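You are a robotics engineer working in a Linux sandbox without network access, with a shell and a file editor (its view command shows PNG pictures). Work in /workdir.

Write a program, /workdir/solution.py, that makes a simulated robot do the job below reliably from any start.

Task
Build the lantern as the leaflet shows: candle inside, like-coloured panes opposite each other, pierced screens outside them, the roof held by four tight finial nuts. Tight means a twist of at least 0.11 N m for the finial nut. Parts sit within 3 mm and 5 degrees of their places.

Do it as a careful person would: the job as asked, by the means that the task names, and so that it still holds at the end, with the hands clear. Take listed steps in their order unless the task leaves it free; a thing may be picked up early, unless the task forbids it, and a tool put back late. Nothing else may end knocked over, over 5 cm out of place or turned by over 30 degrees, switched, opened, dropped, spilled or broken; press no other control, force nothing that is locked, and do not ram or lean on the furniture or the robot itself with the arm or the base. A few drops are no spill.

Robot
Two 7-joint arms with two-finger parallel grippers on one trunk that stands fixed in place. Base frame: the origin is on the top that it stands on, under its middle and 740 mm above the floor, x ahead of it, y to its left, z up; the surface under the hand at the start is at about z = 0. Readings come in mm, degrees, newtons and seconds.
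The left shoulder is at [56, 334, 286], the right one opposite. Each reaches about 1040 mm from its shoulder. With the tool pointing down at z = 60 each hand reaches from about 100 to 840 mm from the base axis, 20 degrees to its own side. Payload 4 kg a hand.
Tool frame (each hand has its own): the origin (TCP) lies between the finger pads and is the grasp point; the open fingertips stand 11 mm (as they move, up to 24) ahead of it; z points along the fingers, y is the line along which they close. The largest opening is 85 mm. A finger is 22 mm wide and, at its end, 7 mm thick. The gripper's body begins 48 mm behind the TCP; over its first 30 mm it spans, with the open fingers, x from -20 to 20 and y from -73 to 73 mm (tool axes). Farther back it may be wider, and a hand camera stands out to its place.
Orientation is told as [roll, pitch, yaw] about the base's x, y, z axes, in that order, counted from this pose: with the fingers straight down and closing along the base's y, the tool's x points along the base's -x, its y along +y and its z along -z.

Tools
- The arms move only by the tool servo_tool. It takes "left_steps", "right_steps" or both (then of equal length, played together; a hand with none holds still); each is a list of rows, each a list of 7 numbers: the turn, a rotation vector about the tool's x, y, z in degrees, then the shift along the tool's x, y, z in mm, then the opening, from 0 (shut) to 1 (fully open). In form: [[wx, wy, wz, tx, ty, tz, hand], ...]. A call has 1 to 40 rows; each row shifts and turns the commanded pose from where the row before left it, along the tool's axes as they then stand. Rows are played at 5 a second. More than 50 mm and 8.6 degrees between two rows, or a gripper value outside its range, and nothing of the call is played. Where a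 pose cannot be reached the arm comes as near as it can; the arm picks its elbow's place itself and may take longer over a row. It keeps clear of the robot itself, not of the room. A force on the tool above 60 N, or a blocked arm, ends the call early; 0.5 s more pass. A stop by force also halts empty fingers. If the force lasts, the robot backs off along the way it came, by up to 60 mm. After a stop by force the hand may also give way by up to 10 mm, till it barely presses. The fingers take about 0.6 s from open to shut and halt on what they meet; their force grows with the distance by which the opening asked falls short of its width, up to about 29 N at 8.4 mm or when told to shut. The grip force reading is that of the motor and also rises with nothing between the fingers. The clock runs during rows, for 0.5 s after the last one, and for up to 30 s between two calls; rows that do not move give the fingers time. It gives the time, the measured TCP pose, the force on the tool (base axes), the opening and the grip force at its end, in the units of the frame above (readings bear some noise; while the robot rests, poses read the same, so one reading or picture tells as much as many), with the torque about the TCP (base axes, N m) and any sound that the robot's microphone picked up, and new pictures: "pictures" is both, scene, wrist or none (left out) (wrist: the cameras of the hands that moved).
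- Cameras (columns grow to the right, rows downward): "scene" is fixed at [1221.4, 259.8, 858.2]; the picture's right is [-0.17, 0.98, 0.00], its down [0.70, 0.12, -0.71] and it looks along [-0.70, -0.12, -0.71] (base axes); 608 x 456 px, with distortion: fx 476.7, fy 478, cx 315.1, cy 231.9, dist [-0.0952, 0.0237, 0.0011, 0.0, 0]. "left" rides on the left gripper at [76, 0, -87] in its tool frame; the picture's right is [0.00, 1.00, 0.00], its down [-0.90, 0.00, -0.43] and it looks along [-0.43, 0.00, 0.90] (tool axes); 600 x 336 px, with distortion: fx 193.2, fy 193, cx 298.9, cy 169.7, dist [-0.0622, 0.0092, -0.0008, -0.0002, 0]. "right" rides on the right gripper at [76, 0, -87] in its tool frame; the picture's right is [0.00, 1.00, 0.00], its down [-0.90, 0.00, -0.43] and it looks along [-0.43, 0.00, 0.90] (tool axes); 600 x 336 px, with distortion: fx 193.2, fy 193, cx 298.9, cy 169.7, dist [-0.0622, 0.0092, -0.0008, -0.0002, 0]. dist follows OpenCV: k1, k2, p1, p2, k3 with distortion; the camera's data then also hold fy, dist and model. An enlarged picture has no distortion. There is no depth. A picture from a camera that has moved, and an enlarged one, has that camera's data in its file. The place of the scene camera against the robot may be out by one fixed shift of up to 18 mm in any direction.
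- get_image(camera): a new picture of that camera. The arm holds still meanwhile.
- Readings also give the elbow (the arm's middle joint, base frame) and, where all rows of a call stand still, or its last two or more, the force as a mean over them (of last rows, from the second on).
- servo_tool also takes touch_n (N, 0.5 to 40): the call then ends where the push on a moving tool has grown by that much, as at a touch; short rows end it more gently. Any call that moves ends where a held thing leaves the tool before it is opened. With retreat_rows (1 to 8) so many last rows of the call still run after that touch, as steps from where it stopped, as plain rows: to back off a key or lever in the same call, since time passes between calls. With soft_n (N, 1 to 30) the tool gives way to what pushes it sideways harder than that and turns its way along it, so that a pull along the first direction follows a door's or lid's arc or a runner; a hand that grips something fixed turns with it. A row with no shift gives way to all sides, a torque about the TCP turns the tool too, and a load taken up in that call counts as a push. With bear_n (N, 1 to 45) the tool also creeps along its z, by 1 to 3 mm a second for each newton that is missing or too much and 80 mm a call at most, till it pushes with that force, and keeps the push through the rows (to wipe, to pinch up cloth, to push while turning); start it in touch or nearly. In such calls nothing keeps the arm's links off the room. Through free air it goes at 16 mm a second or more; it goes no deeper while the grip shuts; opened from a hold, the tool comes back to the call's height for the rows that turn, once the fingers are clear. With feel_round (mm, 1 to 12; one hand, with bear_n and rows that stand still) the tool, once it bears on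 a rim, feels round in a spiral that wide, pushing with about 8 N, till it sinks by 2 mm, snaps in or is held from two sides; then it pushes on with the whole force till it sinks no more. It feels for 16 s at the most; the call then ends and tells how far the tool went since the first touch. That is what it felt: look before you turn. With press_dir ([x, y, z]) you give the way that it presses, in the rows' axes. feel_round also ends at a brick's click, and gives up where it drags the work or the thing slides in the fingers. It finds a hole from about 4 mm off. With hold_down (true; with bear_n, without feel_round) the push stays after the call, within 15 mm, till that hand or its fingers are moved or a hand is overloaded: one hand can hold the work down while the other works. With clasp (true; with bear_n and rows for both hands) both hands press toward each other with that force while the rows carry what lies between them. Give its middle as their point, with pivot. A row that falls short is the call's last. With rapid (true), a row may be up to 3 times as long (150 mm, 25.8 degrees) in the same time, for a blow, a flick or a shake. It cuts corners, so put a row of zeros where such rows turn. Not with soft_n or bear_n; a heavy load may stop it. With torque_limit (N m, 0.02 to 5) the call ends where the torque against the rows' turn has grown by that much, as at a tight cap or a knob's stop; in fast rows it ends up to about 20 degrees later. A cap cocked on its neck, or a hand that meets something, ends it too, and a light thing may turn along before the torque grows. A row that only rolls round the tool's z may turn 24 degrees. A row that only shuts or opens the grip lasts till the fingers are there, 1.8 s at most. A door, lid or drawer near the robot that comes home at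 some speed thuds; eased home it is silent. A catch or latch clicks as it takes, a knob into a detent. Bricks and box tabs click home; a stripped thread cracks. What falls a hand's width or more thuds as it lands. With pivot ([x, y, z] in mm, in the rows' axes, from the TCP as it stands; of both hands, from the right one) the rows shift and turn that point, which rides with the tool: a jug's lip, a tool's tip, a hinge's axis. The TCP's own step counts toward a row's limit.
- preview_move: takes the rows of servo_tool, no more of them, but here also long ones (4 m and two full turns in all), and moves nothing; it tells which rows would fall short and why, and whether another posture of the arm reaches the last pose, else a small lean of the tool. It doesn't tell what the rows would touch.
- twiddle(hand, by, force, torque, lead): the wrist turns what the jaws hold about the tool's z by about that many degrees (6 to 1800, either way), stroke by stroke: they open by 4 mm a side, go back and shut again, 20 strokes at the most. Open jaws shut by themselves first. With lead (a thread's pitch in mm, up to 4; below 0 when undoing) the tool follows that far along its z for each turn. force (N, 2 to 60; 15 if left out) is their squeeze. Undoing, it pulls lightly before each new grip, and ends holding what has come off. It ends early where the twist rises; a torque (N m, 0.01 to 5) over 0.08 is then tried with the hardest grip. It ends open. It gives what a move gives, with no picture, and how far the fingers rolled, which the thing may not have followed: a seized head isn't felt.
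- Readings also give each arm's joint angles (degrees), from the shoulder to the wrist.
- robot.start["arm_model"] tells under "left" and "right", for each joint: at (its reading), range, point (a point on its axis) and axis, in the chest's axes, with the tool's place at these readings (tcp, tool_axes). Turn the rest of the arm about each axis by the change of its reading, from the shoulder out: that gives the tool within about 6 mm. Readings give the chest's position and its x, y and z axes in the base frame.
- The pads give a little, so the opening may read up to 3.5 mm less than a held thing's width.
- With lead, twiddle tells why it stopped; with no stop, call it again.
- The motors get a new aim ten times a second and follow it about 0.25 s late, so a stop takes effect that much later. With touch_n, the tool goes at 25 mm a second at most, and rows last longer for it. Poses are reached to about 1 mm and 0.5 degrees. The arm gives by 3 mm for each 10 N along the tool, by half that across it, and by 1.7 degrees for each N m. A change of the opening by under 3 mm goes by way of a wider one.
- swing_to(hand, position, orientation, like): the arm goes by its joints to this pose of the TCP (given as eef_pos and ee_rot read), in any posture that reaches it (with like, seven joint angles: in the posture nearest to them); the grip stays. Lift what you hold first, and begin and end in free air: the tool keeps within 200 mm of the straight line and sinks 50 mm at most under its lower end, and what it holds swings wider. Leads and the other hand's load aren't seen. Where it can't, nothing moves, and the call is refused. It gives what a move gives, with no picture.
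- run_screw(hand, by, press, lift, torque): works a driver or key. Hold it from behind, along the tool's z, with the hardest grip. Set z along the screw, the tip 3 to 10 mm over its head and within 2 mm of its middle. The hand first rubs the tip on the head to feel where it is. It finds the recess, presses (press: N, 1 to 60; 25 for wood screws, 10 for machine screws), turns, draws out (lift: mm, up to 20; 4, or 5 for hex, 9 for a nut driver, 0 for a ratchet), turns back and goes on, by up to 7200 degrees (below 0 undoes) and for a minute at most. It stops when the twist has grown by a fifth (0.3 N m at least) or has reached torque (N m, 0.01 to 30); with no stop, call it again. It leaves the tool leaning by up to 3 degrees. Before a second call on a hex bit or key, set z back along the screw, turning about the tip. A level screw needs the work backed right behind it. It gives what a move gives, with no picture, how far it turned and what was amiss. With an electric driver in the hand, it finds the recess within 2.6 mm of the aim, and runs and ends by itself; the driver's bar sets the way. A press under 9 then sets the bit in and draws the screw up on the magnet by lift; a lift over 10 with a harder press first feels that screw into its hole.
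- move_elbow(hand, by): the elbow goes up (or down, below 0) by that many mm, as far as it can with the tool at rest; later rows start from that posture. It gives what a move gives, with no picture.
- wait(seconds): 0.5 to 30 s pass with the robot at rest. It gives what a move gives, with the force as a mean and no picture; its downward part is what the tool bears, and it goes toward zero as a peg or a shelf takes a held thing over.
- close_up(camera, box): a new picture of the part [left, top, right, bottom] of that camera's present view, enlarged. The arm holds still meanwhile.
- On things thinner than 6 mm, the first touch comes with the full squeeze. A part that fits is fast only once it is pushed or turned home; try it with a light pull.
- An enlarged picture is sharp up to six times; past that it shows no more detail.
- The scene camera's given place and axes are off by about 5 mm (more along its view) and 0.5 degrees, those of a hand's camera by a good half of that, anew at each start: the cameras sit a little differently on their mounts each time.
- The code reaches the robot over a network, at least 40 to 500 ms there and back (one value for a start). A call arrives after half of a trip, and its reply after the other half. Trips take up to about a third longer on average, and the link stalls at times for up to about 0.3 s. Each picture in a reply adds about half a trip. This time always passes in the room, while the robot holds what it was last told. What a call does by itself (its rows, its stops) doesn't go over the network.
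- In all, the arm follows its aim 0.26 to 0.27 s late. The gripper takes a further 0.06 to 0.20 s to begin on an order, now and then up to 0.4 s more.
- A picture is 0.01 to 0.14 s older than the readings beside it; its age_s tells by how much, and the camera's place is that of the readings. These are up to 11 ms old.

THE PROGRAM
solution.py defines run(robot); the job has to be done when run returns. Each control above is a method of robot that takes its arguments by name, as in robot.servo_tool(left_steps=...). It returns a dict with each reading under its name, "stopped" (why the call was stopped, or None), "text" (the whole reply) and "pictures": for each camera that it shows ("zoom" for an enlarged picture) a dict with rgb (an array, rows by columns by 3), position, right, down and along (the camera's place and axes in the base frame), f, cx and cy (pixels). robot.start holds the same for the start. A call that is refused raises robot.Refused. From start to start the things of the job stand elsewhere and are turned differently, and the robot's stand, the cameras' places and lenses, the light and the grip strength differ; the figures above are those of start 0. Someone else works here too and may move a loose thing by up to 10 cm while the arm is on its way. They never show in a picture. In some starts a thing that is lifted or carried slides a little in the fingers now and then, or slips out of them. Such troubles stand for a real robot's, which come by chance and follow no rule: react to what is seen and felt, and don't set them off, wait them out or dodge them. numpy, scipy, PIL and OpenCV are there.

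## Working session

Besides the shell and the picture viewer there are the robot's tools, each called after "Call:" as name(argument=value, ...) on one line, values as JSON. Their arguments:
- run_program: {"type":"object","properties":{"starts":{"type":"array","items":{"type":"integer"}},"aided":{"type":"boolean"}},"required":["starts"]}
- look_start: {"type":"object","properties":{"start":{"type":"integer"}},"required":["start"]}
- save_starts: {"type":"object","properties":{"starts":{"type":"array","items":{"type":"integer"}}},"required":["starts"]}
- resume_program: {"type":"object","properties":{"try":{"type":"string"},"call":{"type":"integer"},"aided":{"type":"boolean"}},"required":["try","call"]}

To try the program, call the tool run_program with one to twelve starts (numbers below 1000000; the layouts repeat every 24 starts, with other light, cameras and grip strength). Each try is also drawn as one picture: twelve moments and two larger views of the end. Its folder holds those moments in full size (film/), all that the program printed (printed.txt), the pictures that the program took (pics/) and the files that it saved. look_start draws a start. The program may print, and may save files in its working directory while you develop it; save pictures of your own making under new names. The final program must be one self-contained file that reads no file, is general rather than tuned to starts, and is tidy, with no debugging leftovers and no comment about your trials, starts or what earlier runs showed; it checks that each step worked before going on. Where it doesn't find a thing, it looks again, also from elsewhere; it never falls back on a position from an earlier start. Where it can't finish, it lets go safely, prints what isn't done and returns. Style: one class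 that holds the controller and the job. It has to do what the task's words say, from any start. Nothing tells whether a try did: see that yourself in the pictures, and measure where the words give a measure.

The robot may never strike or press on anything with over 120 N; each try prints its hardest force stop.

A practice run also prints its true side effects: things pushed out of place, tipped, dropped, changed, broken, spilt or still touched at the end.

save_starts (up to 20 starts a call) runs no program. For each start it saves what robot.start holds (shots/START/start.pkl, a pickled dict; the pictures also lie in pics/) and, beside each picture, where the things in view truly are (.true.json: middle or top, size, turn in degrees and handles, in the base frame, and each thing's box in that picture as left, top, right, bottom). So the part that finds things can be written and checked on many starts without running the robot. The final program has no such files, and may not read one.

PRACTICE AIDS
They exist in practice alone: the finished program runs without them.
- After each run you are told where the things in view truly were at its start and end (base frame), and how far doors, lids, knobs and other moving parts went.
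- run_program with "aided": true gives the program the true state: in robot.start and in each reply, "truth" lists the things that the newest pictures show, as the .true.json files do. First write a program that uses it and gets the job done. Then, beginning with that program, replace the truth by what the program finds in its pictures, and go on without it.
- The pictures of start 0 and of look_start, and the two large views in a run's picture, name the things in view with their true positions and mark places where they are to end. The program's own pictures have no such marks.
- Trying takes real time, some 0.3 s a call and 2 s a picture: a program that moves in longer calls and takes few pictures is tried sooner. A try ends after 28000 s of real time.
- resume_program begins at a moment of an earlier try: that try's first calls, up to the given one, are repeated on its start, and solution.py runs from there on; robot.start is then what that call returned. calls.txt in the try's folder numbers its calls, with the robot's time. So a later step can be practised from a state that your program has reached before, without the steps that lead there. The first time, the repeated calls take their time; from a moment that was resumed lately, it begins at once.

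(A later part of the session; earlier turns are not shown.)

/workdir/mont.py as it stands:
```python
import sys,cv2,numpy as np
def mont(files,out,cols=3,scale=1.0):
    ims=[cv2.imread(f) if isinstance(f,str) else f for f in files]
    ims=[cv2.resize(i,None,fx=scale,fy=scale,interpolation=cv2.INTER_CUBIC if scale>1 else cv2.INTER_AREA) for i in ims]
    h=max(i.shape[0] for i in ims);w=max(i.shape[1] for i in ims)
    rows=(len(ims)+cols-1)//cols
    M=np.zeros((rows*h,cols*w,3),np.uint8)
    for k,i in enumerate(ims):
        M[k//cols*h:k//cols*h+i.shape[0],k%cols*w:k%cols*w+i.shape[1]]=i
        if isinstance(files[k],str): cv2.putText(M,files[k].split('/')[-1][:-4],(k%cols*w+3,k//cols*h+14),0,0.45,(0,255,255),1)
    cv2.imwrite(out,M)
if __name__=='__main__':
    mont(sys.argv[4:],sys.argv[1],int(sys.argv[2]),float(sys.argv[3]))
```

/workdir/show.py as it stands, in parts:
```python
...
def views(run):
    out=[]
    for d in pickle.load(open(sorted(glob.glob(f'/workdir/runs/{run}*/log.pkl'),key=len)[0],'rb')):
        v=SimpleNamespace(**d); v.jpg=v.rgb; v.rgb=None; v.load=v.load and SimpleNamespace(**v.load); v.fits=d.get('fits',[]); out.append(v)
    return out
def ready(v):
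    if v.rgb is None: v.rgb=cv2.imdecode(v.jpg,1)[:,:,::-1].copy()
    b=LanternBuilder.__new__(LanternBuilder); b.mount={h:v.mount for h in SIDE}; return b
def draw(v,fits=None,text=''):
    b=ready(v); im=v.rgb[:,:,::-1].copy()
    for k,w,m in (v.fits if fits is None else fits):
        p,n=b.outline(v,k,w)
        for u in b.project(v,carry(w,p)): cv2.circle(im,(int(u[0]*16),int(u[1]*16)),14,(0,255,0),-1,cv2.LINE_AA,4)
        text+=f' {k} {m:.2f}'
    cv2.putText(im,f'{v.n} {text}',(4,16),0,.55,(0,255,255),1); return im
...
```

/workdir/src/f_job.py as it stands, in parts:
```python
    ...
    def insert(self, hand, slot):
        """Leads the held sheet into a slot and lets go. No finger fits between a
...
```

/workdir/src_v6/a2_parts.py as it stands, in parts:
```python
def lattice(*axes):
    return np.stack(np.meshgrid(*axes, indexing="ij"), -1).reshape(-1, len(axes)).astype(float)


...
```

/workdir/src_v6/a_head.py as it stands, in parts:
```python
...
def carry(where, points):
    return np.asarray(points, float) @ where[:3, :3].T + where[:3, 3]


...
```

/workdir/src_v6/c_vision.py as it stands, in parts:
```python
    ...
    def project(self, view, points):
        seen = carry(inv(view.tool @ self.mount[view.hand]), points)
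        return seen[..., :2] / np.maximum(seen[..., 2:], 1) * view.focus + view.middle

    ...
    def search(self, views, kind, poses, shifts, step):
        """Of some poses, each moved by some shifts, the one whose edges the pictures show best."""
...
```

Call:
run_program(starts=[68,69,72,73,74,75,76,77,78,79,80,81])

```text
start 68: the program ran to its end; ended at 1685 s after 424 calls; force stops 0; side effects: none; picture: runs/030_start68/film.png
truly, at the start (base frame, mm): lantern frame middle [466.0, 46.0, 80.0], turned -72.0 degrees; pierced screen middle [257.0, -236.0, 70.0], turned -44.0 degrees; pierced screen middle [293.0, -198.0, 70.0], turned -44.0 degrees; pierced screen middle [329.0, -161.0, 70.0], turned -44.0 degrees; pierced screen middle [365.0, -123.0, 70.0], turned -44.0 degrees; orange pane middle [164.0, -145.0, 70.0], turned -44.0 degrees; purple pane middle [200.0, -107.0, 70.0], turned -44.0 degrees; orange pane middle [236.0, -70.0, 70.0], turned -44.0 degrees; purple pane middle [272.0, -32.0, 70.0], turned -44.0 degrees; pillar candle middle [785.0, 368.0, 43.0], turned -132.0 degrees; lantern roof middle [554.0, 248.0, 48.0], turned -63.0 degrees; finial nut middle [666.0, 62.0, 23.0], turned 130.0 degrees; finial nut middle [745.0, 140.0, 23.0], turned 26.0 degrees; finial nut middle [714.0, 214.0, 23.0], turned -31.0 degrees; finial nut middle [858.0, 261.0, 15.0], turned -116.0 degrees; lantern sheet board middle [265.0, -134.0, 15.0], turned 46.0 degrees
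truly, at the end (base frame, mm): lantern frame middle [466.0, 46.0, 80.0], turned -73.0 degrees; pierced screen middle [522.0, 64.0, 80.0], turned -73.0 degrees; pierced screen middle [484.0, -8.0, 80.0], turned -163.0 degrees; pierced screen middle [411.0, 30.0, 80.0], turned -73.0 degrees; pierced screen middle [449.0, 101.0, 80.0], turned -163.0 degrees; orange pane middle [482.0, -2.0, 80.0], turned -163.0 degrees; purple pane middle [514.0, 62.0, 80.0], turned -73.0 degrees; orange pane middle [452.0, 95.0, 80.0], turned -163.0 degrees; purple pane middle [418.0, 32.0, 80.0], turned -73.0 degrees; pillar candle middle [466.0, 48.0, 61.0], turned 146.0 degrees; lantern roof middle [467.0, 47.0, 186.0], turned -73.0 degrees; finial nut middle [502.0, 114.0, 164.0], turned 118.0 degrees; finial nut middle [398.0, 82.0, 164.0], turned 54.0 degrees; finial nut middle [430.0, -21.0, 164.0], turned -56.0 degrees; finial nut middle [534.0, 11.0, 164.0], turned 149.0 degrees; lantern leaflet middle [455.0, 497.0, 133.0], turned 32.0 degrees
The lantern is built. 424 calls

start 69: the program ran to its end; ended at 557 s after 247 calls; force stops 0; side effects: none; picture: runs/030_start69/film.png
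truly, at the start (base frame, mm): lantern frame middle [491.0, 35.0, 80.0], turned -70.0 degrees; pierced screen middle [268.0, -246.0, 70.0], turned -49.0 degrees; pierced screen middle [307.0, -212.0, 70.0], turned -49.0 degrees; pierced screen middle [347.0, -178.0, 70.0], turned -49.0 degrees; pierced screen middle [386.0, -144.0, 70.0], turned -49.0 degrees; orange pane middle [184.0, -147.0, 70.0], turned -49.0 degrees; purple pane middle [223.0, -113.0, 70.0], turned -49.0 degrees; orange pane middle [263.0, -79.0, 70.0], turned -49.0 degrees; purple pane middle [302.0, -45.0, 70.0], turned -49.0 degrees; pillar candle middle [617.0, 361.0, 51.0], turned -172.0 degrees; lantern roof middle [573.0, 233.0, 48.0], turned -135.0 degrees; finial nut middle [697.0, 49.0, 15.0], turned -172.0 degrees; finial nut middle [759.0, 107.0, 15.0], turned 43.0 degrees; finial nut middle [701.0, 243.0, 23.0], turned 119.0 degrees; finial nut middle [772.0, 321.0, 15.0], turned 89.0 degrees; lantern sheet board middle [285.0, -145.0, 15.0], turned 41.0 degrees
truly, at the end (base frame, mm): lantern frame middle [491.0, 36.0, 80.0], turned -70.0 degrees; pierced screen middle [267.0, -246.0, 70.0], turned -49.0 degrees; pierced screen middle [360.0, -172.0, 31.0], turned -53.0 degrees; pierced screen middle [436.0, 17.0, 80.0], turned -70.0 degrees; pierced screen middle [471.0, 90.0, 80.0], turned -160.0 degrees; orange pane middle [508.0, -12.0, 80.0], turned -160.0 degrees; purple pane middle [539.0, 52.0, 80.0], turned -70.0 degrees; orange pane middle [474.0, 84.0, 80.0], turned -160.0 degrees; purple pane middle [442.0, 19.0, 80.0], turned -70.0 degrees; pillar candle middle [490.0, 35.0, 61.0], turned 173.0 degrees; lantern roof middle [573.0, 233.0, 48.0], turned -135.0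 degrees; finial nut middle [697.0, 49.0, 15.0], turned -172.0 degrees; finial nut middle [759.0, 107.0, 15.0], turned 43.0 degrees; finial nut middle [701.0, 243.0, 23.0], turned 119.0 degrees; finial nut middle [772.0, 321.0, 15.0], turned 89.0 degrees; lantern leaflet middle [477.0, 486.0, 133.0], turned 58.0 degrees
TROUBLE 194 the screen slipped out of the fingers
TROUBLE 200 the screen has been moved
TROUBLE 211 the fingers missed the screen
TROUBLE 222 the fingers missed the screen
TROUBLE 233 the fingers missed the screen
TROUBLE 244 the fingers missed the screen
Not done: screen 3, screen 4, the roof, nut 1, tightening nut 1, nut 2, tightening nut 2, nut 3, tightening nut 3, nut 4, tightening nut 4 247 calls

start 72: the program ran to its end; ended at 609 s after 275 calls; force stops 0; side effects: none; picture: runs/030_start72/film.png
truly, at the start (base frame, mm): lantern frame middle [372.0, 148.0, 80.0], turned -17.0 degrees; pierced screen middle [281.0, -242.0, 70.0], turned -42.0 degrees; pierced screen middle [316.0, -203.0, 70.0], turned -42.0 degrees; pierced screen middle [351.0, -165.0, 70.0], turned -42.0 degrees; pierced screen middle [386.0, -126.0, 70.0], turned -42.0 degrees; orange pane middle [185.0, -154.0, 70.0], turned -42.0 degrees; purple pane middle [220.0, -115.0, 70.0], turned -42.0 degrees; orange pane middle [255.0, -77.0, 70.0], turned -42.0 degrees; purple pane middle [290.0, -38.0, 70.0], turned -42.0 degrees; pillar candle middle [726.0, 308.0, 51.0], turned -8.0 degrees; lantern roof middle [572.0, 276.0, 48.0], turned -139.0 degrees; finial nut middle [558.0, 141.0, 15.0], turned 70.0 degrees; finial nut middle [603.0, 2.0, 15.0], turned -34.0 degrees; finial nut middle [755.0, 163.0, 23.0], turned 25.0 degrees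; finial nut middle [785.0, 102.0, 15.0], turned 142.0 degrees; lantern sheet board middle [286.0, -140.0, 15.0], turned 48.0 degrees
truly, at the end (base frame, mm): lantern frame middle [372.0, 148.0, 80.0], turned -17.0 degrees; pierced screen middle [276.0, -247.0, 70.0], turned -44.0 degrees; pierced screen middle [293.0, -228.0, 83.0], turned -43.0 degrees; pierced screen middle [356.0, 93.0, 80.0], turned 163.0 degrees; pierced screen middle [317.0, 165.0, 80.0], turned -107.0 degrees; orange pane middle [421.0, 133.0, 80.0], turned -107.0 degrees; purple pane middle [387.0, 197.0, 80.0], turned 163.0 degrees; orange pane middle [324.0, 163.0, 80.0], turned -107.0 degrees; purple pane middle [358.0, 100.0, 80.0], turned 163.0 degrees; pillar candle middle [373.0, 149.0, 61.0], turned -59.0 degrees; lantern roof middle [572.0, 276.0, 48.0], turned -139.0 degrees; finial nut middle [558.0, 141.0, 15.0], turned 70.0 degrees; finial nut middle [603.0, 2.0, 15.0], turned -34.0 degrees; finial nut middle [755.0, 163.0, 23.0], turned 25.0 degrees; finial nut middle [785.0, 102.0, 15.0], turned 142.0 degrees; lantern leaflet middle [499.0, 502.0, 133.0], turned 52.0 degrees
TROUBLE 207 the screen slipped out of the fingers
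TROUBLE 228 the fingers missed the screen
TROUBLE 240 the fingers missed the screen
TROUBLE 251 the fingers missed the screen
TROUBLE 262 the fingers missed the screen
TROUBLE 273 the fingers missed the screen
Not done: screen 3, screen 4, the roof, nut 1, tightening nut 1, nut 2, tightening nut 2, nut 3, tightening nut 3, nut 4, tightening nut 4 275 calls

start 73: the program ran to its end; ended at 736 s after 510 calls; force stops 0; side effects: none; picture: runs/030_start73/film.png
truly, at the start (base frame, mm): lantern frame middle [374.0, 62.0, 80.0], turned 142.0 degrees; pierced screen middle [269.0, -240.0, 70.0], turned -45.0 degrees; pierced screen middle [306.0, -203.0, 70.0], turned -45.0 degrees; pierced screen middle [343.0, -166.0, 70.0], turned -45.0 degrees; pierced screen middle [380.0, -129.0, 70.0], turned -45.0 degrees; orange pane middle [178.0, -147.0, 70.0], turned -45.0 degrees; purple pane middle [215.0, -110.0, 70.0], turned -45.0 degrees; orange pane middle [252.0, -74.0, 70.0], turned -45.0 degrees; purple pane middle [289.0, -37.0, 70.0], turned -45.0 degrees; pillar candle middle [724.0, 387.0, 43.0], turned 26.0 degrees; lantern roof middle [584.0, 252.0, 48.0], turned -139.0 degrees; finial nut middle [621.0, 148.0, 23.0], turned -164.0 degrees; finial nut middle [777.0, 107.0, 10.0], turned 125.0 degrees; finial nut middle [720.0, 251.0, 23.0], turned 136.0 degrees; finial nut middle [831.0, 285.0, 15.0], turned -144.0 degrees; lantern leaflet middle [487.0, 484.0, 133.0], turned 36.0 degrees
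truly, at the end (base frame, mm): lantern frame middle [374.0, 62.0, 80.0], turned 142.0 degrees; pierced screen middle [269.0, -240.0, 70.0], turned -45.0 degrees; pierced screen middle [306.0, -203.0, 70.0], turned -45.0 degrees; pierced screen middle [343.0, -166.0, 70.0], turned -45.0 degrees; pierced screen middle [380.0, -129.0, 70.0], turned -45.0 degrees; orange pane middle [334.0, 93.0, 80.0], turned -128.0 degrees; purple pane middle [213.0, -112.0, 70.0], turned -45.0 degrees; orange pane middle [247.0, -76.0, 49.0], turned -45.0 degrees; purple pane middle [289.0, -37.0, 70.0], turned -45.0 degrees; pillar candle middle [374.0, 61.0, 61.0], turned -11.0 degrees; lantern roof middle [584.0, 252.0, 48.0], turned -139.0 degrees; finial nut middle [621.0, 148.0, 23.0], turned -164.0 degrees; finial nut middle [777.0, 107.0, 10.0], turned 125.0 degrees; finial nut middle [720.0, 251.0, 23.0], turned 136.0 degrees; finial nut middle [831.0, 285.0, 15.0], turned -144.0 degrees; lantern leaflet middle [487.0, 484.0, 133.0], turned 36.0 degrees
TROUBLE 80 the orange pane slipped out of the fingers
TROUBLE 175 the orange pane was not found
TROUBLE 241 the orange pane was not found
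TROUBLE 308 the orange pane was not found
TROUBLE 374 the orange pane was not found
TROUBLE 441 the orange pane was not found
TROUBLE 507 the orange pane was not found
Not done: orange pane 2, purple pane 1, purple pane 2, screen 1, screen 2, screen 3, screen 4, the roof, nut 1, tightening nut 1, nut 2, tightening nut 2, nut 3, tightening nut 3, nut 4, tightening nut 4 510 calls

start 74: the program ran to its end; ended at 1677 s after 411 calls; force stops 0; side effects: none; picture: runs/030_start74/film.png
truly, at the start (base frame, mm): lantern frame middle [361.0, 145.0, 80.0], turned -149.0 degrees; pierced screen middle [255.0, -233.0, 70.0], turned -53.0 degrees; pierced screen middle [296.0, -201.0, 70.0], turned -53.0 degrees; pierced screen middle [338.0, -170.0, 70.0], turned -53.0 degrees; pierced screen middle [379.0, -138.0, 70.0], turned -53.0 degrees; orange pane middle [177.0, -129.0, 70.0], turned -53.0 degrees; purple pane middle [218.0, -97.0, 70.0], turned -53.0 degrees; orange pane middle [260.0, -66.0, 70.0], turned -53.0 degrees; purple pane middle [301.0, -34.0, 70.0], turned -53.0 degrees; pillar candle middle [692.0, 426.0, 22.0], turned -42.0 degrees; lantern roof middle [562.0, 237.0, 48.0], turned -131.0 degrees; finial nut middle [717.0, 60.0, 15.0], turned 167.0 degrees; finial nut middle [700.0, 132.0, 23.0], turned -173.0 degrees; finial nut middle [689.0, 225.0, 23.0], turned -125.0 degrees; finial nut middle [786.0, 129.0, 15.0], turned -117.0 degrees; lantern leaflet middle [469.0, 518.0, 133.0], turned 37.0 degrees
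truly, at the end (base frame, mm): lantern frame middle [358.0, 146.0, 80.0], turned -150.0 degrees; pierced screen middle [408.0, 175.0, 80.0], turned -60.0 degrees; pierced screen middle [387.0, 95.0, 80.0], turned -150.0 degrees; pierced screen middle [307.0, 117.0, 80.0], turned -60.0 degrees; pierced screen middle [329.0, 196.0, 80.0], turned -150.0 degrees; orange pane middle [384.0, 101.0, 80.0], turned -150.0 degrees; purple pane middle [402.0, 172.0, 80.0], turned -60.0 degrees; orange pane middle [333.0, 190.0, 80.0], turned -150.0 degrees; purple pane middle [314.0, 121.0, 80.0], turned -60.0 degrees; pillar candle middle [358.0, 146.0, 61.0], turned -104.0 degrees; lantern roof middle [358.0, 146.0, 186.0], turned -150.0 degrees; finial nut middle [284.0, 166.0, 164.0], turned 169.0 degrees; finial nut middle [338.0, 72.0, 164.0], turned 152.0 degrees; finial nut middle [378.0, 219.0, 164.0], turned -138.0 degrees; finial nut middle [432.0, 126.0, 164.0], turned -124.0 degrees; lantern leaflet middle [469.0, 518.0, 133.0], turned 37.0 degrees
The lantern is built. 411 calls

start 75: the program ran to its end; ended at 1584 s after 408 calls; force stops 0; side effects: none; picture: runs/030_start75/film.png
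truly, at the start (base frame, mm): lantern frame middle [503.0, -29.0, 80.0], turned -153.0 degrees; pierced screen middle [266.0, -231.0, 70.0], turned -45.0 degrees; pierced screen middle [303.0, -194.0, 70.0], turned -45.0 degrees; pierced screen middle [340.0, -158.0, 70.0], turned -45.0 degrees; pierced screen middle [376.0, -121.0, 70.0], turned -45.0 degrees; orange pane middle [175.0, -138.0, 70.0], turned -45.0 degrees; purple pane middle [212.0, -101.0, 70.0], turned -45.0 degrees; orange pane middle [249.0, -65.0, 70.0], turned -45.0 degrees; purple pane middle [285.0, -28.0, 70.0], turned -45.0 degrees; pillar candle middle [746.0, 437.0, 22.0], turned -59.0 degrees; lantern roof middle [587.0, 257.0, 48.0], turned -143.0 degrees; finial nut middle [470.0, 160.0, 15.0], turned -19.0 degrees; finial nut middle [658.0, 118.0, 23.0], turned 50.0 degrees; finial nut middle [763.0, 170.0, 23.0], turned 95.0 degrees; finial nut middle [711.0, 268.0, 23.0], turned 108.0 degrees; lantern leaflet middle [514.0, 493.0, 133.0], turned 44.0 degrees
truly, at the end (base frame, mm): lantern frame middle [503.0, -29.0, 80.0], turned -154.0 degrees; pierced screen middle [554.0, -3.0, 80.0], turned -64.0 degrees; pierced screen middle [528.0, -81.0, 80.0], turned -154.0 degrees; pierced screen middle [451.0, -54.0, 80.0], turned -64.0 degrees; pierced screen middle [477.0, 23.0, 80.0], turned -154.0 degrees; orange pane middle [525.0, -74.0, 80.0], turned -154.0 degrees; purple pane middle [549.0, -7.0, 80.0], turned -64.0 degrees; orange pane middle [479.0, 17.0, 80.0], turned -153.0 degrees; purple pane middle [458.0, -52.0, 80.0], turned -64.0 degrees; pillar candle middle [504.0, -28.0, 61.0], turned -18.0 degrees; lantern roof middle [502.0, -28.0, 186.0], turned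 -154.0 degrees; finial nut middle [527.0, 44.0, 164.0], turned -8.0 degrees; finial nut middle [478.0, -101.0, 164.0], turned 48.0 degrees; finial nut middle [575.0, -53.0, 164.0], turned 113.0 degrees; finial nut middle [430.0, -4.0, 164.0], turned 90.0 degrees; lantern leaflet middle [514.0, 493.0, 133.0], turned 44.0 degrees
The lantern is built. 408 calls

start 76: the program ran to its end; ended at 1576 s after 426 calls; force stops 0; side effects: none; picture: runs/030_start76/film.png
truly, at the start (base frame, mm): lantern frame middle [355.0, 122.0, 80.0], turned -1.0 degrees; pierced screen middle [226.0, -207.0, 70.0], turned -41.0 degrees; pierced screen middle [260.0, -168.0, 70.0], turned -41.0 degrees; pierced screen middle [294.0, -128.0, 70.0], turned -41.0 degrees; pierced screen middle [328.0, -89.0, 70.0], turned -41.0 degrees; orange pane middle [128.0, -120.0, 70.0], turned -41.0 degrees; purple pane middle [163.0, -81.0, 70.0], turned -41.0 degrees; orange pane middle [197.0, -42.0, 70.0], turned -41.0 degrees; purple pane middle [231.0, -3.0, 70.0], turned -41.0 degrees; pillar candle middle [747.0, 410.0, 22.0], turned 129.0 degrees; lantern roof middle [535.0, 264.0, 48.0], turned 14.0 degrees; finial nut middle [500.0, -19.0, 15.0], turned -126.0 degrees; finial nut middle [695.0, 93.0, 15.0], turned -139.0 degrees; finial nut middle [676.0, 198.0, 23.0], turned 17.0 degrees; finial nut middle [757.0, 177.0, 15.0], turned 29.0 degrees; lantern leaflet middle [417.0, 526.0, 133.0], turned 47.0 degrees
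truly, at the end (base frame, mm): lantern frame middle [355.0, 122.0, 80.0], turned -2.0 degrees; pierced screen middle [413.0, 119.0, 80.0], turned -92.0 degrees; pierced screen middle [353.0, 63.0, 80.0], turned 178.0 degrees; pierced screen middle [297.0, 124.0, 80.0], turned -92.0 degrees; pierced screen middle [356.0, 179.0, 80.0], turned 178.0 degrees; orange pane middle [352.0, 71.0, 80.0], turned 178.0 degrees; orange pane middle [357.0, 173.0, 80.0], turned 178.0 degrees; purple pane middle [304.0, 124.0, 80.0], turned -92.0 degrees; pillar candle middle [356.0, 122.0, 61.0], turned 97.0 degrees; lantern roof middle [355.0, 122.0, 186.0], turned -2.0 degrees; finial nut middle [410.0, 174.0, 164.0], turned -109.0 degrees; finial nut middle [302.0, 177.0, 164.0], turned -149.0 degrees; finial nut middle [299.0, 69.0, 164.0], turned -27.0 degrees; finial nut middle [407.0, 66.0, 164.0], turned 23.0 degrees; lantern leaflet middle [417.0, 526.0, 133.0], turned 47.0 degrees; lantern roof board middle [602.0, 280.0, 4.0], turned 43.0 degrees
TROUBLE 259 the nut has been moved
The lantern is built. 426 calls

start 77: the program ran to its end; ended at 1625 s after 447 calls; force stops 0; side effects: none; picture: runs/030_start77/film.png
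truly, at the start (base frame, mm): lantern frame middle [422.0, 49.0, 80.0], turned -104.0 degrees; pierced screen middle [187.0, -180.0, 70.0], turned -43.0 degrees; pierced screen middle [223.0, -142.0, 70.0], turned -43.0 degrees; pierced screen middle [259.0, -104.0, 70.0], turned -43.0 degrees; pierced screen middle [294.0, -67.0, 70.0], turned -43.0 degrees; orange pane middle [93.0, -90.0, 70.0], turned -43.0 degrees; purple pane middle [129.0, -52.0, 70.0], turned -43.0 degrees; orange pane middle [165.0, -15.0, 70.0], turned -43.0 degrees; purple pane middle [200.0, 23.0, 70.0], turned -43.0 degrees; pillar candle middle [563.0, 416.0, 51.0], turned -158.0 degrees; lantern roof middle [502.0, 304.0, 48.0], turned -135.0 degrees; finial nut middle [549.0, 115.0, 11.0], turned 137.0 degrees; finial nut middle [622.0, 177.0, 23.0], turned 38.0 degrees; finial nut middle [682.0, 162.0, 15.0], turned 119.0 degrees; finial nut middle [716.0, 376.0, 15.0], turned -36.0 degrees; lantern roof board middle [569.0, 293.0, 4.0], turned 45.0 degrees
truly, at the end (base frame, mm): lantern frame middle [421.0, 49.0, 80.0], turned -105.0 degrees; pierced screen middle [436.0, 106.0, 80.0], turned 166.0 degrees; pierced screen middle [477.0, 35.0, 80.0], turned -105.0 degrees; pierced screen middle [406.0, -7.0, 80.0], turned 165.0 degrees; pierced screen middle [366.0, 64.0, 80.0], turned -105.0 degrees; orange pane middle [471.0, 36.0, 80.0], turned -105.0 degrees; purple pane middle [408.0, 0.0, 80.0], turned 165.0 degrees; pillar candle middle [421.0, 49.0, 61.0], turned 157.0 degrees; lantern roof middle [421.0, 49.0, 186.0], turned -105.0 degrees; finial nut middle [383.0, 116.0, 164.0], turned -141.0 degrees; finial nut middle [459.0, -17.0, 164.0], turned 35.0 degrees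; finial nut middle [355.0, 11.0, 164.0], turned 66.0 degrees; finial nut middle [487.0, 88.0, 164.0], turned -18.0 degrees; lantern leaflet middle [404.0, 594.0, 133.0], turned 34.0 degrees; lantern roof board middle [569.0, 293.0, 4.0], turned 45.0 degrees
TROUBLE 303 the nut has been moved
The lantern is built. 447 calls

start 78: the program ran to its end; ended at 1609 s after 437 calls; force stops 0; side effects: none; picture: runs/030_start78/film.png
truly, at the start (base frame, mm): lantern frame middle [373.0, 111.0, 80.0], turned -161.0 degrees; pierced screen middle [254.0, -237.0, 70.0], turned -50.0 degrees; pierced screen middle [294.0, -204.0, 70.0], turned -50.0 degrees; pierced screen middle [334.0, -171.0, 70.0], turned -50.0 degrees; pierced screen middle [375.0, -138.0, 70.0], turned -50.0 degrees; orange pane middle [172.0, -136.0, 70.0], turned -50.0 degrees; purple pane middle [212.0, -103.0, 70.0], turned -50.0 degrees; orange pane middle [252.0, -70.0, 70.0], turned -50.0 degrees; purple pane middle [293.0, -37.0, 70.0], turned -50.0 degrees; pillar candle middle [760.0, 387.0, 22.0], turned 130.0 degrees; lantern roof middle [618.0, 260.0, 48.0], turned 42.0 degrees; finial nut middle [605.0, 0.0, 15.0], turned 13.0 degrees; finial nut middle [681.0, 148.0, 23.0], turned -136.0 degrees; finial nut middle [769.0, 135.0, 15.0], turned 132.0 degrees; finial nut middle [847.0, 166.0, 15.0], turned 94.0 degrees; lantern leaflet middle [471.0, 487.0, 133.0], turned 57.0 degrees
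truly, at the end (base frame, mm): lantern frame middle [372.0, 111.0, 80.0], turned -161.0 degrees; pierced screen middle [426.0, 129.0, 80.0], turned -71.0 degrees; pierced screen middle [390.0, 55.0, 80.0], turned -161.0 degrees; pierced screen middle [317.0, 92.0, 80.0], turned -71.0 degrees; pierced screen middle [352.0, 166.0, 80.0], turned -161.0 degrees; orange pane middle [388.0, 63.0, 80.0], turned -161.0 degrees; purple pane middle [420.0, 127.0, 80.0], turned -71.0 degrees; orange pane middle [355.0, 158.0, 80.0], turned -161.0 degrees; purple pane middle [324.0, 95.0, 80.0], turned -71.0 degrees; pillar candle middle [372.0, 111.0, 61.0], turned -152.0 degrees; lantern roof middle [371.0, 110.0, 186.0], turned 19.0 degrees; finial nut middle [405.0, 179.0, 164.0], turned 8.0 degrees; finial nut middle [338.0, 42.0, 164.0], turned 178.0 degrees; finial nut middle [303.0, 145.0, 164.0], turned 166.0 degrees; finial nut middle [440.0, 77.0, 164.0], turned 54.0 degrees; lantern leaflet middle [471.0, 487.0, 133.0], turned 57.0 degrees
The lantern is built. 437 calls

start 79: the program ran to its end; ended at 1627 s after 423 calls; force stops 0; side effects: none; picture: runs/030_start79/film.png
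truly, at the start (base frame, mm): lantern frame middle [453.0, 42.0, 80.0], turned 18.0 degrees; pierced screen middle [222.0, -191.0, 70.0], turned -48.0 degrees; pierced screen middle [261.0, -156.0, 70.0], turned -48.0 degrees; pierced screen middle [300.0, -121.0, 70.0], turned -48.0 degrees; pierced screen middle [338.0, -86.0, 70.0], turned -48.0 degrees; orange pane middle [136.0, -94.0, 70.0], turned -48.0 degrees; purple pane middle [175.0, -59.0, 70.0], turned -48.0 degrees; orange pane middle [214.0, -24.0, 70.0], turned -48.0 degrees; purple pane middle [252.0, 11.0, 70.0], turned -48.0 degrees; pillar candle middle [695.0, 452.0, 22.0], turned -40.0 degrees; lantern roof middle [538.0, 273.0, 48.0], turned -136.0 degrees; finial nut middle [618.0, 91.0, 23.0], turned 24.0 degrees; finial nut middle [637.0, 143.0, 23.0], turned 173.0 degrees; finial nut middle [654.0, 233.0, 23.0], turned 24.0 degrees; finial nut middle [775.0, 326.0, 15.0], turned -1.0 degrees; lantern sheet board middle [238.0, -90.0, 15.0], turned 42.0 degrees
truly, at the end (base frame, mm): lantern frame middle [453.0, 42.0, 80.0], turned 18.0 degrees; pierced screen middle [508.0, 60.0, 80.0], turned -71.0 degrees; pierced screen middle [471.0, -14.0, 80.0], turned -161.0 degrees; pierced screen middle [398.0, 24.0, 80.0], turned -72.0 degrees; pierced screen middle [435.0, 97.0, 80.0], turned -161.0 degrees; orange pane middle [469.0, -7.0, 80.0], turned -161.0 degrees; purple pane middle [502.0, 59.0, 80.0], turned -71.0 degrees; orange pane middle [436.0, 90.0, 80.0], turned -161.0 degrees; purple pane middle [405.0, 26.0, 80.0], turned -71.0 degrees; pillar candle middle [454.0, 42.0, 61.0], turned 9.0 degrees; lantern roof middle [453.0, 42.0, 186.0], turned -161.0 degrees;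 finial nut middle [384.0, 76.0, 164.0], turned 30.0 degrees; finial nut middle [419.0, -27.0, 164.0], turned 176.0 degrees; finial nut middle [487.0, 110.0, 164.0], turned -1.0 degrees; finial nut middle [521.0, 8.0, 164.0], turned -8.0 degrees; lantern leaflet middle [463.0, 523.0, 133.0], turned 44.0 degrees
TROUBLE 290 the nut has been moved
The lantern is built. 423 calls

start 80: the program ran to its end; ended at 1540 s after 405 calls; force stops 0; side effects: none; picture: runs/030_start80/film.png
truly, at the start (base frame, mm): lantern frame middle [453.0, 92.0, 80.0], turned -133.0 degrees; pierced screen middle [230.0, -208.0, 70.0], turned -42.0 degrees; pierced screen middle [265.0, -169.0, 70.0], turned -42.0 degrees; pierced screen middle [300.0, -131.0, 70.0], turned -42.0 degrees; pierced screen middle [334.0, -92.0, 70.0], turned -42.0 degrees; orange pane middle [134.0, -120.0, 70.0], turned -42.0 degrees; purple pane middle [169.0, -81.0, 70.0], turned -42.0 degrees; orange pane middle [204.0, -43.0, 70.0], turned -42.0 degrees; purple pane middle [239.0, -4.0, 70.0], turned -42.0 degrees; pillar candle middle [720.0, 445.0, 22.0], turned 135.0 degrees; lantern roof middle [543.0, 302.0, 48.0], turned -134.0 degrees; finial nut middle [534.0, -25.0, 15.0], turned 72.0 degrees; finial nut middle [700.0, 122.0, 15.0], turned 17.0 degrees; finial nut middle [676.0, 249.0, 23.0], turned -148.0 degrees; finial nut middle [756.0, 167.0, 15.0], turned -146.0 degrees; lantern leaflet middle [436.0, 523.0, 133.0], turned 51.0 degrees
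truly, at the end (base frame, mm): lantern frame middle [452.0, 92.0, 80.0], turned -132.0 degrees; pierced screen middle [491.0, 135.0, 80.0], turned -42.0 degrees; pierced screen middle [495.0, 54.0, 80.0], turned -132.0 degrees; pierced screen middle [414.0, 49.0, 80.0], turned -42.0 degrees; pierced screen middle [409.0, 132.0, 80.0], turned -132.0 degrees; orange pane middle [490.0, 58.0, 80.0], turned -132.0 degrees; purple pane middle [486.0, 130.0, 80.0], turned -42.0 degrees; purple pane middle [418.0, 54.0, 80.0], turned -42.0 degrees; pillar candle middle [452.0, 92.0, 61.0], turned 128.0 degrees; lantern roof middle [453.0, 92.0, 186.0], turned -132.0 degrees; finial nut middle [449.0, 168.0, 164.0], turned 84.0 degrees; finial nut middle [376.0, 88.0, 164.0], turned -7.0 degrees; finial nut middle [456.0, 16.0, 164.0], turned -157.0 degrees; finial nut middle [529.0, 96.0, 164.0], turned 162.0 degrees; lantern leaflet middle [436.0, 523.0, 133.0], turned 51.0 degrees; lantern roof board middle [611.0, 293.0, 4.0], turned 46.0 degrees
The lantern is built. 405 calls

start 81: the program ran to its end; ended at 1675 s after 412 calls; force stops 0; side effects: none; picture: runs/030_start81/film.png
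truly, at the start (base frame, mm): lantern frame middle [506.0, -20.0, 80.0], turned -11.0 degrees; pierced screen middle [254.0, -242.0, 70.0], turned -52.0 degrees; pierced screen middle [294.0, -210.0, 70.0], turned -52.0 degrees; pierced screen middle [335.0, -178.0, 70.0], turned -52.0 degrees; pierced screen middle [376.0, -146.0, 70.0], turned -52.0 degrees; orange pane middle [174.0, -140.0, 70.0], turned -52.0 degrees; purple pane middle [215.0, -107.0, 70.0], turned -52.0 degrees; orange pane middle [256.0, -75.0, 70.0], turned -52.0 degrees; purple pane middle [296.0, -43.0, 70.0], turned -52.0 degrees; pillar candle middle [742.0, 396.0, 22.0], turned 136.0 degrees; lantern roof middle [574.0, 243.0, 48.0], turned -133.0 degrees; finial nut middle [454.0, 120.0, 15.0], turned -116.0 degrees; finial nut middle [687.0, 38.0, 15.0], turned -175.0 degrees; finial nut middle [734.0, 164.0, 23.0], turned -133.0 degrees; finial nut middle [795.0, 224.0, 23.0], turned 80.0 degrees; lantern leaflet middle [479.0, 512.0, 133.0], turned 39.0 degrees
truly, at the end (base frame, mm): lantern frame middle [506.0, -19.0, 80.0], turned -11.0 degrees; pierced screen middle [516.0, 38.0, 80.0], turned 169.0 degrees; pierced screen middle [563.0, -31.0, 80.0], turned -101.0 degrees; pierced screen middle [495.0, -75.0, 80.0], turned 169.0 degrees; orange pane middle [555.0, -29.0, 80.0], turned -101.0 degrees; purple pane middle [495.0, -69.0, 80.0], turned 169.0 degrees; lantern roof middle [506.0, -20.0, 186.0], turned -101.0 degrees; finial nut middle [463.0, 44.0, 164.0], turned 104.0 degrees; finial nut middle [548.0, -83.0, 164.0], turned -173.0 degrees; finial nut middle [442.0, -61.0, 164.0], turned -174.0 degrees; finial nut middle [569.0, 23.0, 164.0], turned 98.0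 degrees; lantern leaflet middle [479.0, 512.0, 133.0], turned 39.0 degrees; lantern sheet board middle [277.0, -141.0, 15.0], turned 39.0 degrees
TROUBLE 364 the nut has been moved
The lantern is built. 412 calls
```

```bash
cd /workdir; for r in 019_start3 022_start21 022_start23 025_start51 029_start3 030_start69 030_start72 030_start73; do echo "== $r"; grep -m1 -B4 "\(pane\|screen\) slipped" runs/$r/out.txt | grep "#" | cut -c1-120,150-260| tail -3; done; ls runs/030_start72 runs/030_start72/film | head -40
```

```text
== 019_start3
   #150 318s servo r [170.2, -128.4, 154.2] [-0.1, 0.4, -45.5] o 2.5 F [-0.4, 1.0, -1.1] J [ 31   6 -31 136   4  40  69]
   #151 319s servo r [170.9, -127.2, 183.6] [-0.1, 0.4, -45.7] o 2.0 F [-0.4, -1.0, -1.1] J [ 29   1 -31 132   0  47  74
   #152 322s servo r [345.1, -101.4, 291.2] [-0.4, -0.1, -105.9] o 0.0 F [-0.3, 1.2, -0.2] J [ 20  11 -21  98   4  72  3and): the held thing left the tool; the commanded pose is now the measured one
== 022_start21
   #94 202s servo r [183.5, -146.3, 112.1] [0.0, 0.0, -49.4] o 3.1 F [-0.3, -0.6, 0.8] J [ 33  12 -26 141  11  28  62] 
   #95 203s servo r [183.6, -146.4, 132.5] [0.1, 0.0, -49.4] o 3.1 F [0.5, 0.0, 0.0] J [ 30   8 -28 139   7  34  67] 
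   #96 205s servo r [204.8, -136.8, 302.5] [0.2, 0.2, -70.6] o 0.0 F [-0.3, 0.1, 0.3] J [ 23  -9 -25 114  -4  73  63] stthe held thing left the tool; the commanded pose is now the measured one
== 022_start23
   #112 241s servo r [282.1, -36.3, 112.3] [0.0, -0.1, -40.4] o 3.3 F [-0.6, -0.1, 0.8] J [ 32  28 -28 117  20  40  67] 
   #113 243s servo r [281.9, -36.3, 132.2] [0.0, -0.1, -40.4] o 3.3 F [0.5, 1.1, -0.5] J [ 31  25 -30 115  18  44  69] 
   #114 245s servo r [304.9, -33.1, 303.3] [0.6, -0.3, -55.7] o 0.0 F [3.0, -0.9, -2.5] J [ 26  13 -31  94   8  74  66] : the held thing left the tool; the commanded pose is now the measured one
== 025_start51
   #203 455s servo r [302.5, -194.5, 113.8] [0.3, 0.2, -45.2] o 2.5 F [2.4, 0.4, 0.0] J [ 31  15   3 133  -2  31 108] 
   #204 456s servo r [301.4, -195.5, 133.7] [0.4, 0.2, -45.3] o 2.5 F [2.4, 1.3, 0.3] J [ 31  12   3 132  -2  36 108] 
   #205 459s servo r [318.9, -186.1, 307.4] [-0.2, 0.1, -65.3] o 0.2 F [-0.2, 0.2, 0.1] J [ 31  -1   2 107   0  74  86] : the held thing left the tool; the commanded pose is now the measured one
== 029_start3
   #146 295s servo r [212.4, -102.2, 114.9] [0.1, 0.1, -45.2] o 3.4 F [0.7, 0.5, 0.4] J [ 33  17 -27 133  15  32  63] 
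   #147 297s servo r [211.4, -101.6, 133.8] [0.2, 0.0, -45.2] o 3.4 F [0.5, 0.2, -0.6] J [ 32  14 -29 131  12  37  65] 
   #148 299s servo r [265.7, -88.1, 308.2] [-0.3, 0.3, -60.1] o 0.0 F [0.5, -0.4, -0.2] J [ 23   3 -27 103   1  74  69] : the held thing left the tool; the commanded pose is now the measured one
== 030_start69
   #192 433s servo r [306.6, -212.7, 111.7] [0.6, 0.0, -49.7] o 2.4 F [0.6, 0.7, 0.1] J [ 36  15  13 135  -7  30 113] 
   #193 435s servo r [306.3, -212.5, 132.7] [0.5, 0.0, -49.7] o 2.4 F [0.3, 0.5, -0.2] J [ 37  12  13 133  -5  35 111] 
   #194 437s servo r [324.5, -196.6, 303.8] [0.3, 0.1, -69.4] o 0.0 F [0.3, 0.1, 0.2] J [ 38  -1  12 108   0  72  84] stthe held thing left the tool; the commanded pose is now the measured one
== 030_start72
   #205 470s servo r [316.9, -203.6, 113.0] [0.1, -0.1, -42.1] o 2.1 F [1.0, 0.9, -0.2] J [ 58  19  40 133 -21  34 136] 
   #206 472s servo r [316.8, -203.9, 132.7] [0.0, -0.1, -42.1] o 2.1 F [0.3, 0.2, -0.1] J [ 60  16  42 131 -17  38 132] 
   #207 474s servo r [322.2, -182.5, 305.1] [0.3, 0.2, -55.5] o 0.0 F [-0.4, 0.2, -0.6] J [ 74  -2  44 108   1  73  95] : the held thing left the tool; the commanded pose is now the measured one
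== 030_start73
   #78 144s servo r [252.2, -74.9, 114.0] [0.1, 0.1, -45.1] o 3.2 F [-0.3, 0.9, 0.1] J [ 21  26 -41 125  27  38  54] 
   #79 146s servo r [251.9, -74.3, 132.4] [0.0, 0.1, -45.1] o 3.2 F [0.9, 0.0, 0.4] J [ 19  23 -44 123  24  42  56] 
   #80 148s servo r [263.4, -52.0, 305.0] [0.2, 0.3, -64.8] o 0.0 F [0.0, 0.5, 0.2] J [ 12  10 -49 100   8  74  53] stope held thing left the tool; the commanded pose is now the measured one
runs/030_start72:
calls.txt
film
film.png
log.pkl
out.txt
pics
printed.txt
solution.py

runs/030_start72/film:
00_0s.png
01_27s.png
02_52s.png
03_83s.png
04_116s.png
05_147s.png
06_196s.png
07_254s.png
08_321s.png
09_396s.png
10_494s.png
11_609s.png
```

```bash
cd /workdir; cat > /tmp/f1.py <<'E'
import sys; sys.path.insert(0,'/workdir')
from show import *
import re
ims=[]
for r in '019_start3 022_start21 022_start23 025_start51 029_start3 030_start69 030_start72 030_start73'.split():
    t=open(f'/workdir/runs/{r}/printed.txt').read(); n=int(re.search(r'TROUBLE (\d+) the (\w+ pane|screen) slipped',t).group(1))
    V=[v for v in views(r) if v.n>n]
    S=[v for v in V if 'sweep' in v.by][:4] or V[:4]
    for v in [V[0]]+S[:3:2]: ims.append(draw(v,[],r))
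mont(ims,'/workdir/pics/m.png',3,0.75)
E
python3 /tmp/f1.py; python3 -c "
from PIL import Image; print(Image.open('/workdir/pics/m.png').size)"
```

```text
(1120, 800)Traceback (most recent call last):
  File "/tmp/f1.py", line 9, in <module>
    for v in [V[0]]+S[:3:2]: ims.append(draw(v,[],r))
              ~^^^
IndexError: list index out of range
```

```bash
cd /workdir; sed -i 's/    S=\[v for v in V/    if not V: continue\n    S=[v for v in V/' /tmp/f1.py; python3 /tmp/f1.py; python3 -c "
from PIL import Image; print(Image.open('/workdir/pics/m.png').size)"
```

```text
(1350, 1743)
```

View /workdir/pics/m.png

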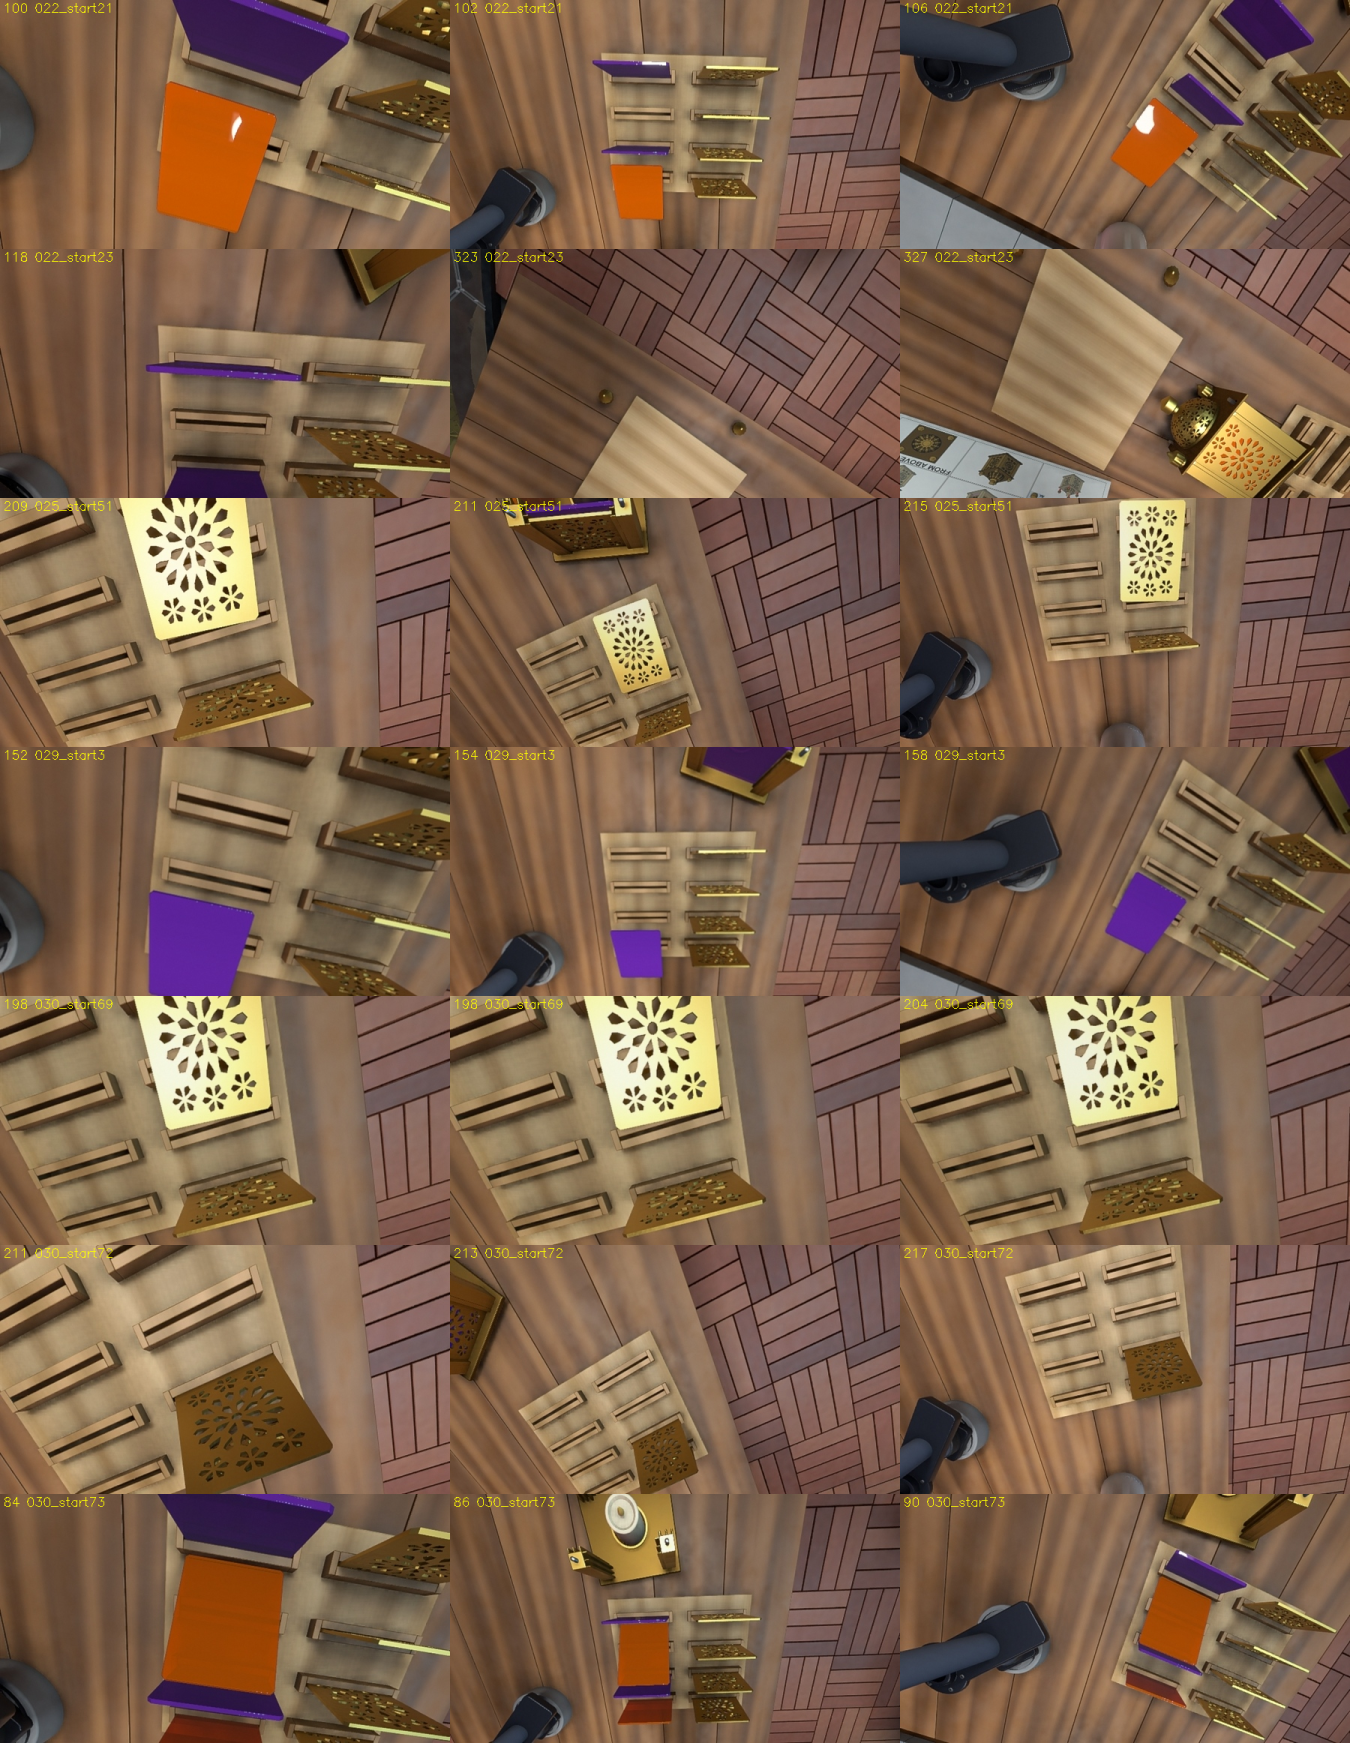

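```bash
cd /workdir; cat > /tmp/f2.py <<'E'
import sys; sys.path.insert(0,'/workdir')
from show import *
V=views('029_start3')
rack=[w for v in V for k,w,m in v.fits if k=='rack'][-1]; print(rack)
ims=[]
for n,z in ((152,30),(154,30),(154,8)):
    v=[v for v in V if v.n==n][0]; b=ready(v)
    g=lattice(np.arange(-140,140,.4),np.arange(-120,120,.4),(z,)).reshape(700,600,3)
    im=cv2.remap(v.rgb[:,:,::-1],b.project(v,carry(rack,g+(0,0,-8))).astype(np.float32),None,cv2.INTER_CUBIC)
    for k in range(-140,140,10): cv2.line(im,(0,int((k+140)/.4)),(8 if k%50 else 20,int((k+140)/.4)),(0,255,0))
    for k in range(-120,120,10): cv2.line(im,(int((k+120)/.4),0),(int((k+120)/.4),8 if k%50 else 20),(0,255,0))
    ims.append(im)
cv2.imwrite('/workdir/pics/m.png',np.hstack(ims))
print([t for t in v.truth if 'pane' in t['name'] or 'board' in t['name']])
E
python3 /tmp/f2.py
```

```text
[[  -0.7    -0.71    0.    275.46]
 [   0.71   -0.7     0.   -129.5 ]
 [   0.      0.      1.      8.  ]
 [   0.      0.      0.      1.  ]]
[{'name': 'orange pane', 'centre': [527.0, -74.0, 80.0], 'size': [90.0, 3.0, 124.0], 'yaw': -153.0, 'tilt': 0, 'foot_top_z': [18.0, 142.0]}, {'name': 'purple pane', 'centre': [150.0, -145.0, 26.0], 'size': [90.0, 3.0, 124.0], 'yaw': -45.0, 'tilt': 113, 'foot_top_z': [0.0, 52.0]}, {'name': 'orange pane', 'centre': [480.0, 17.0, 80.0], 'size': [90.0, 3.0, 124.0], 'yaw': -153.0, 'tilt': 0, 'foot_top_z': [18.0, 142.0]}, {'name': 'purple pane', 'centre': [458.0, -52.0, 80.0], 'size': [90.0, 3.0, 124.0], 'yaw': -62.0, 'tilt': 0, 'foot_top_z': [18.0, 142.0]}]
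```

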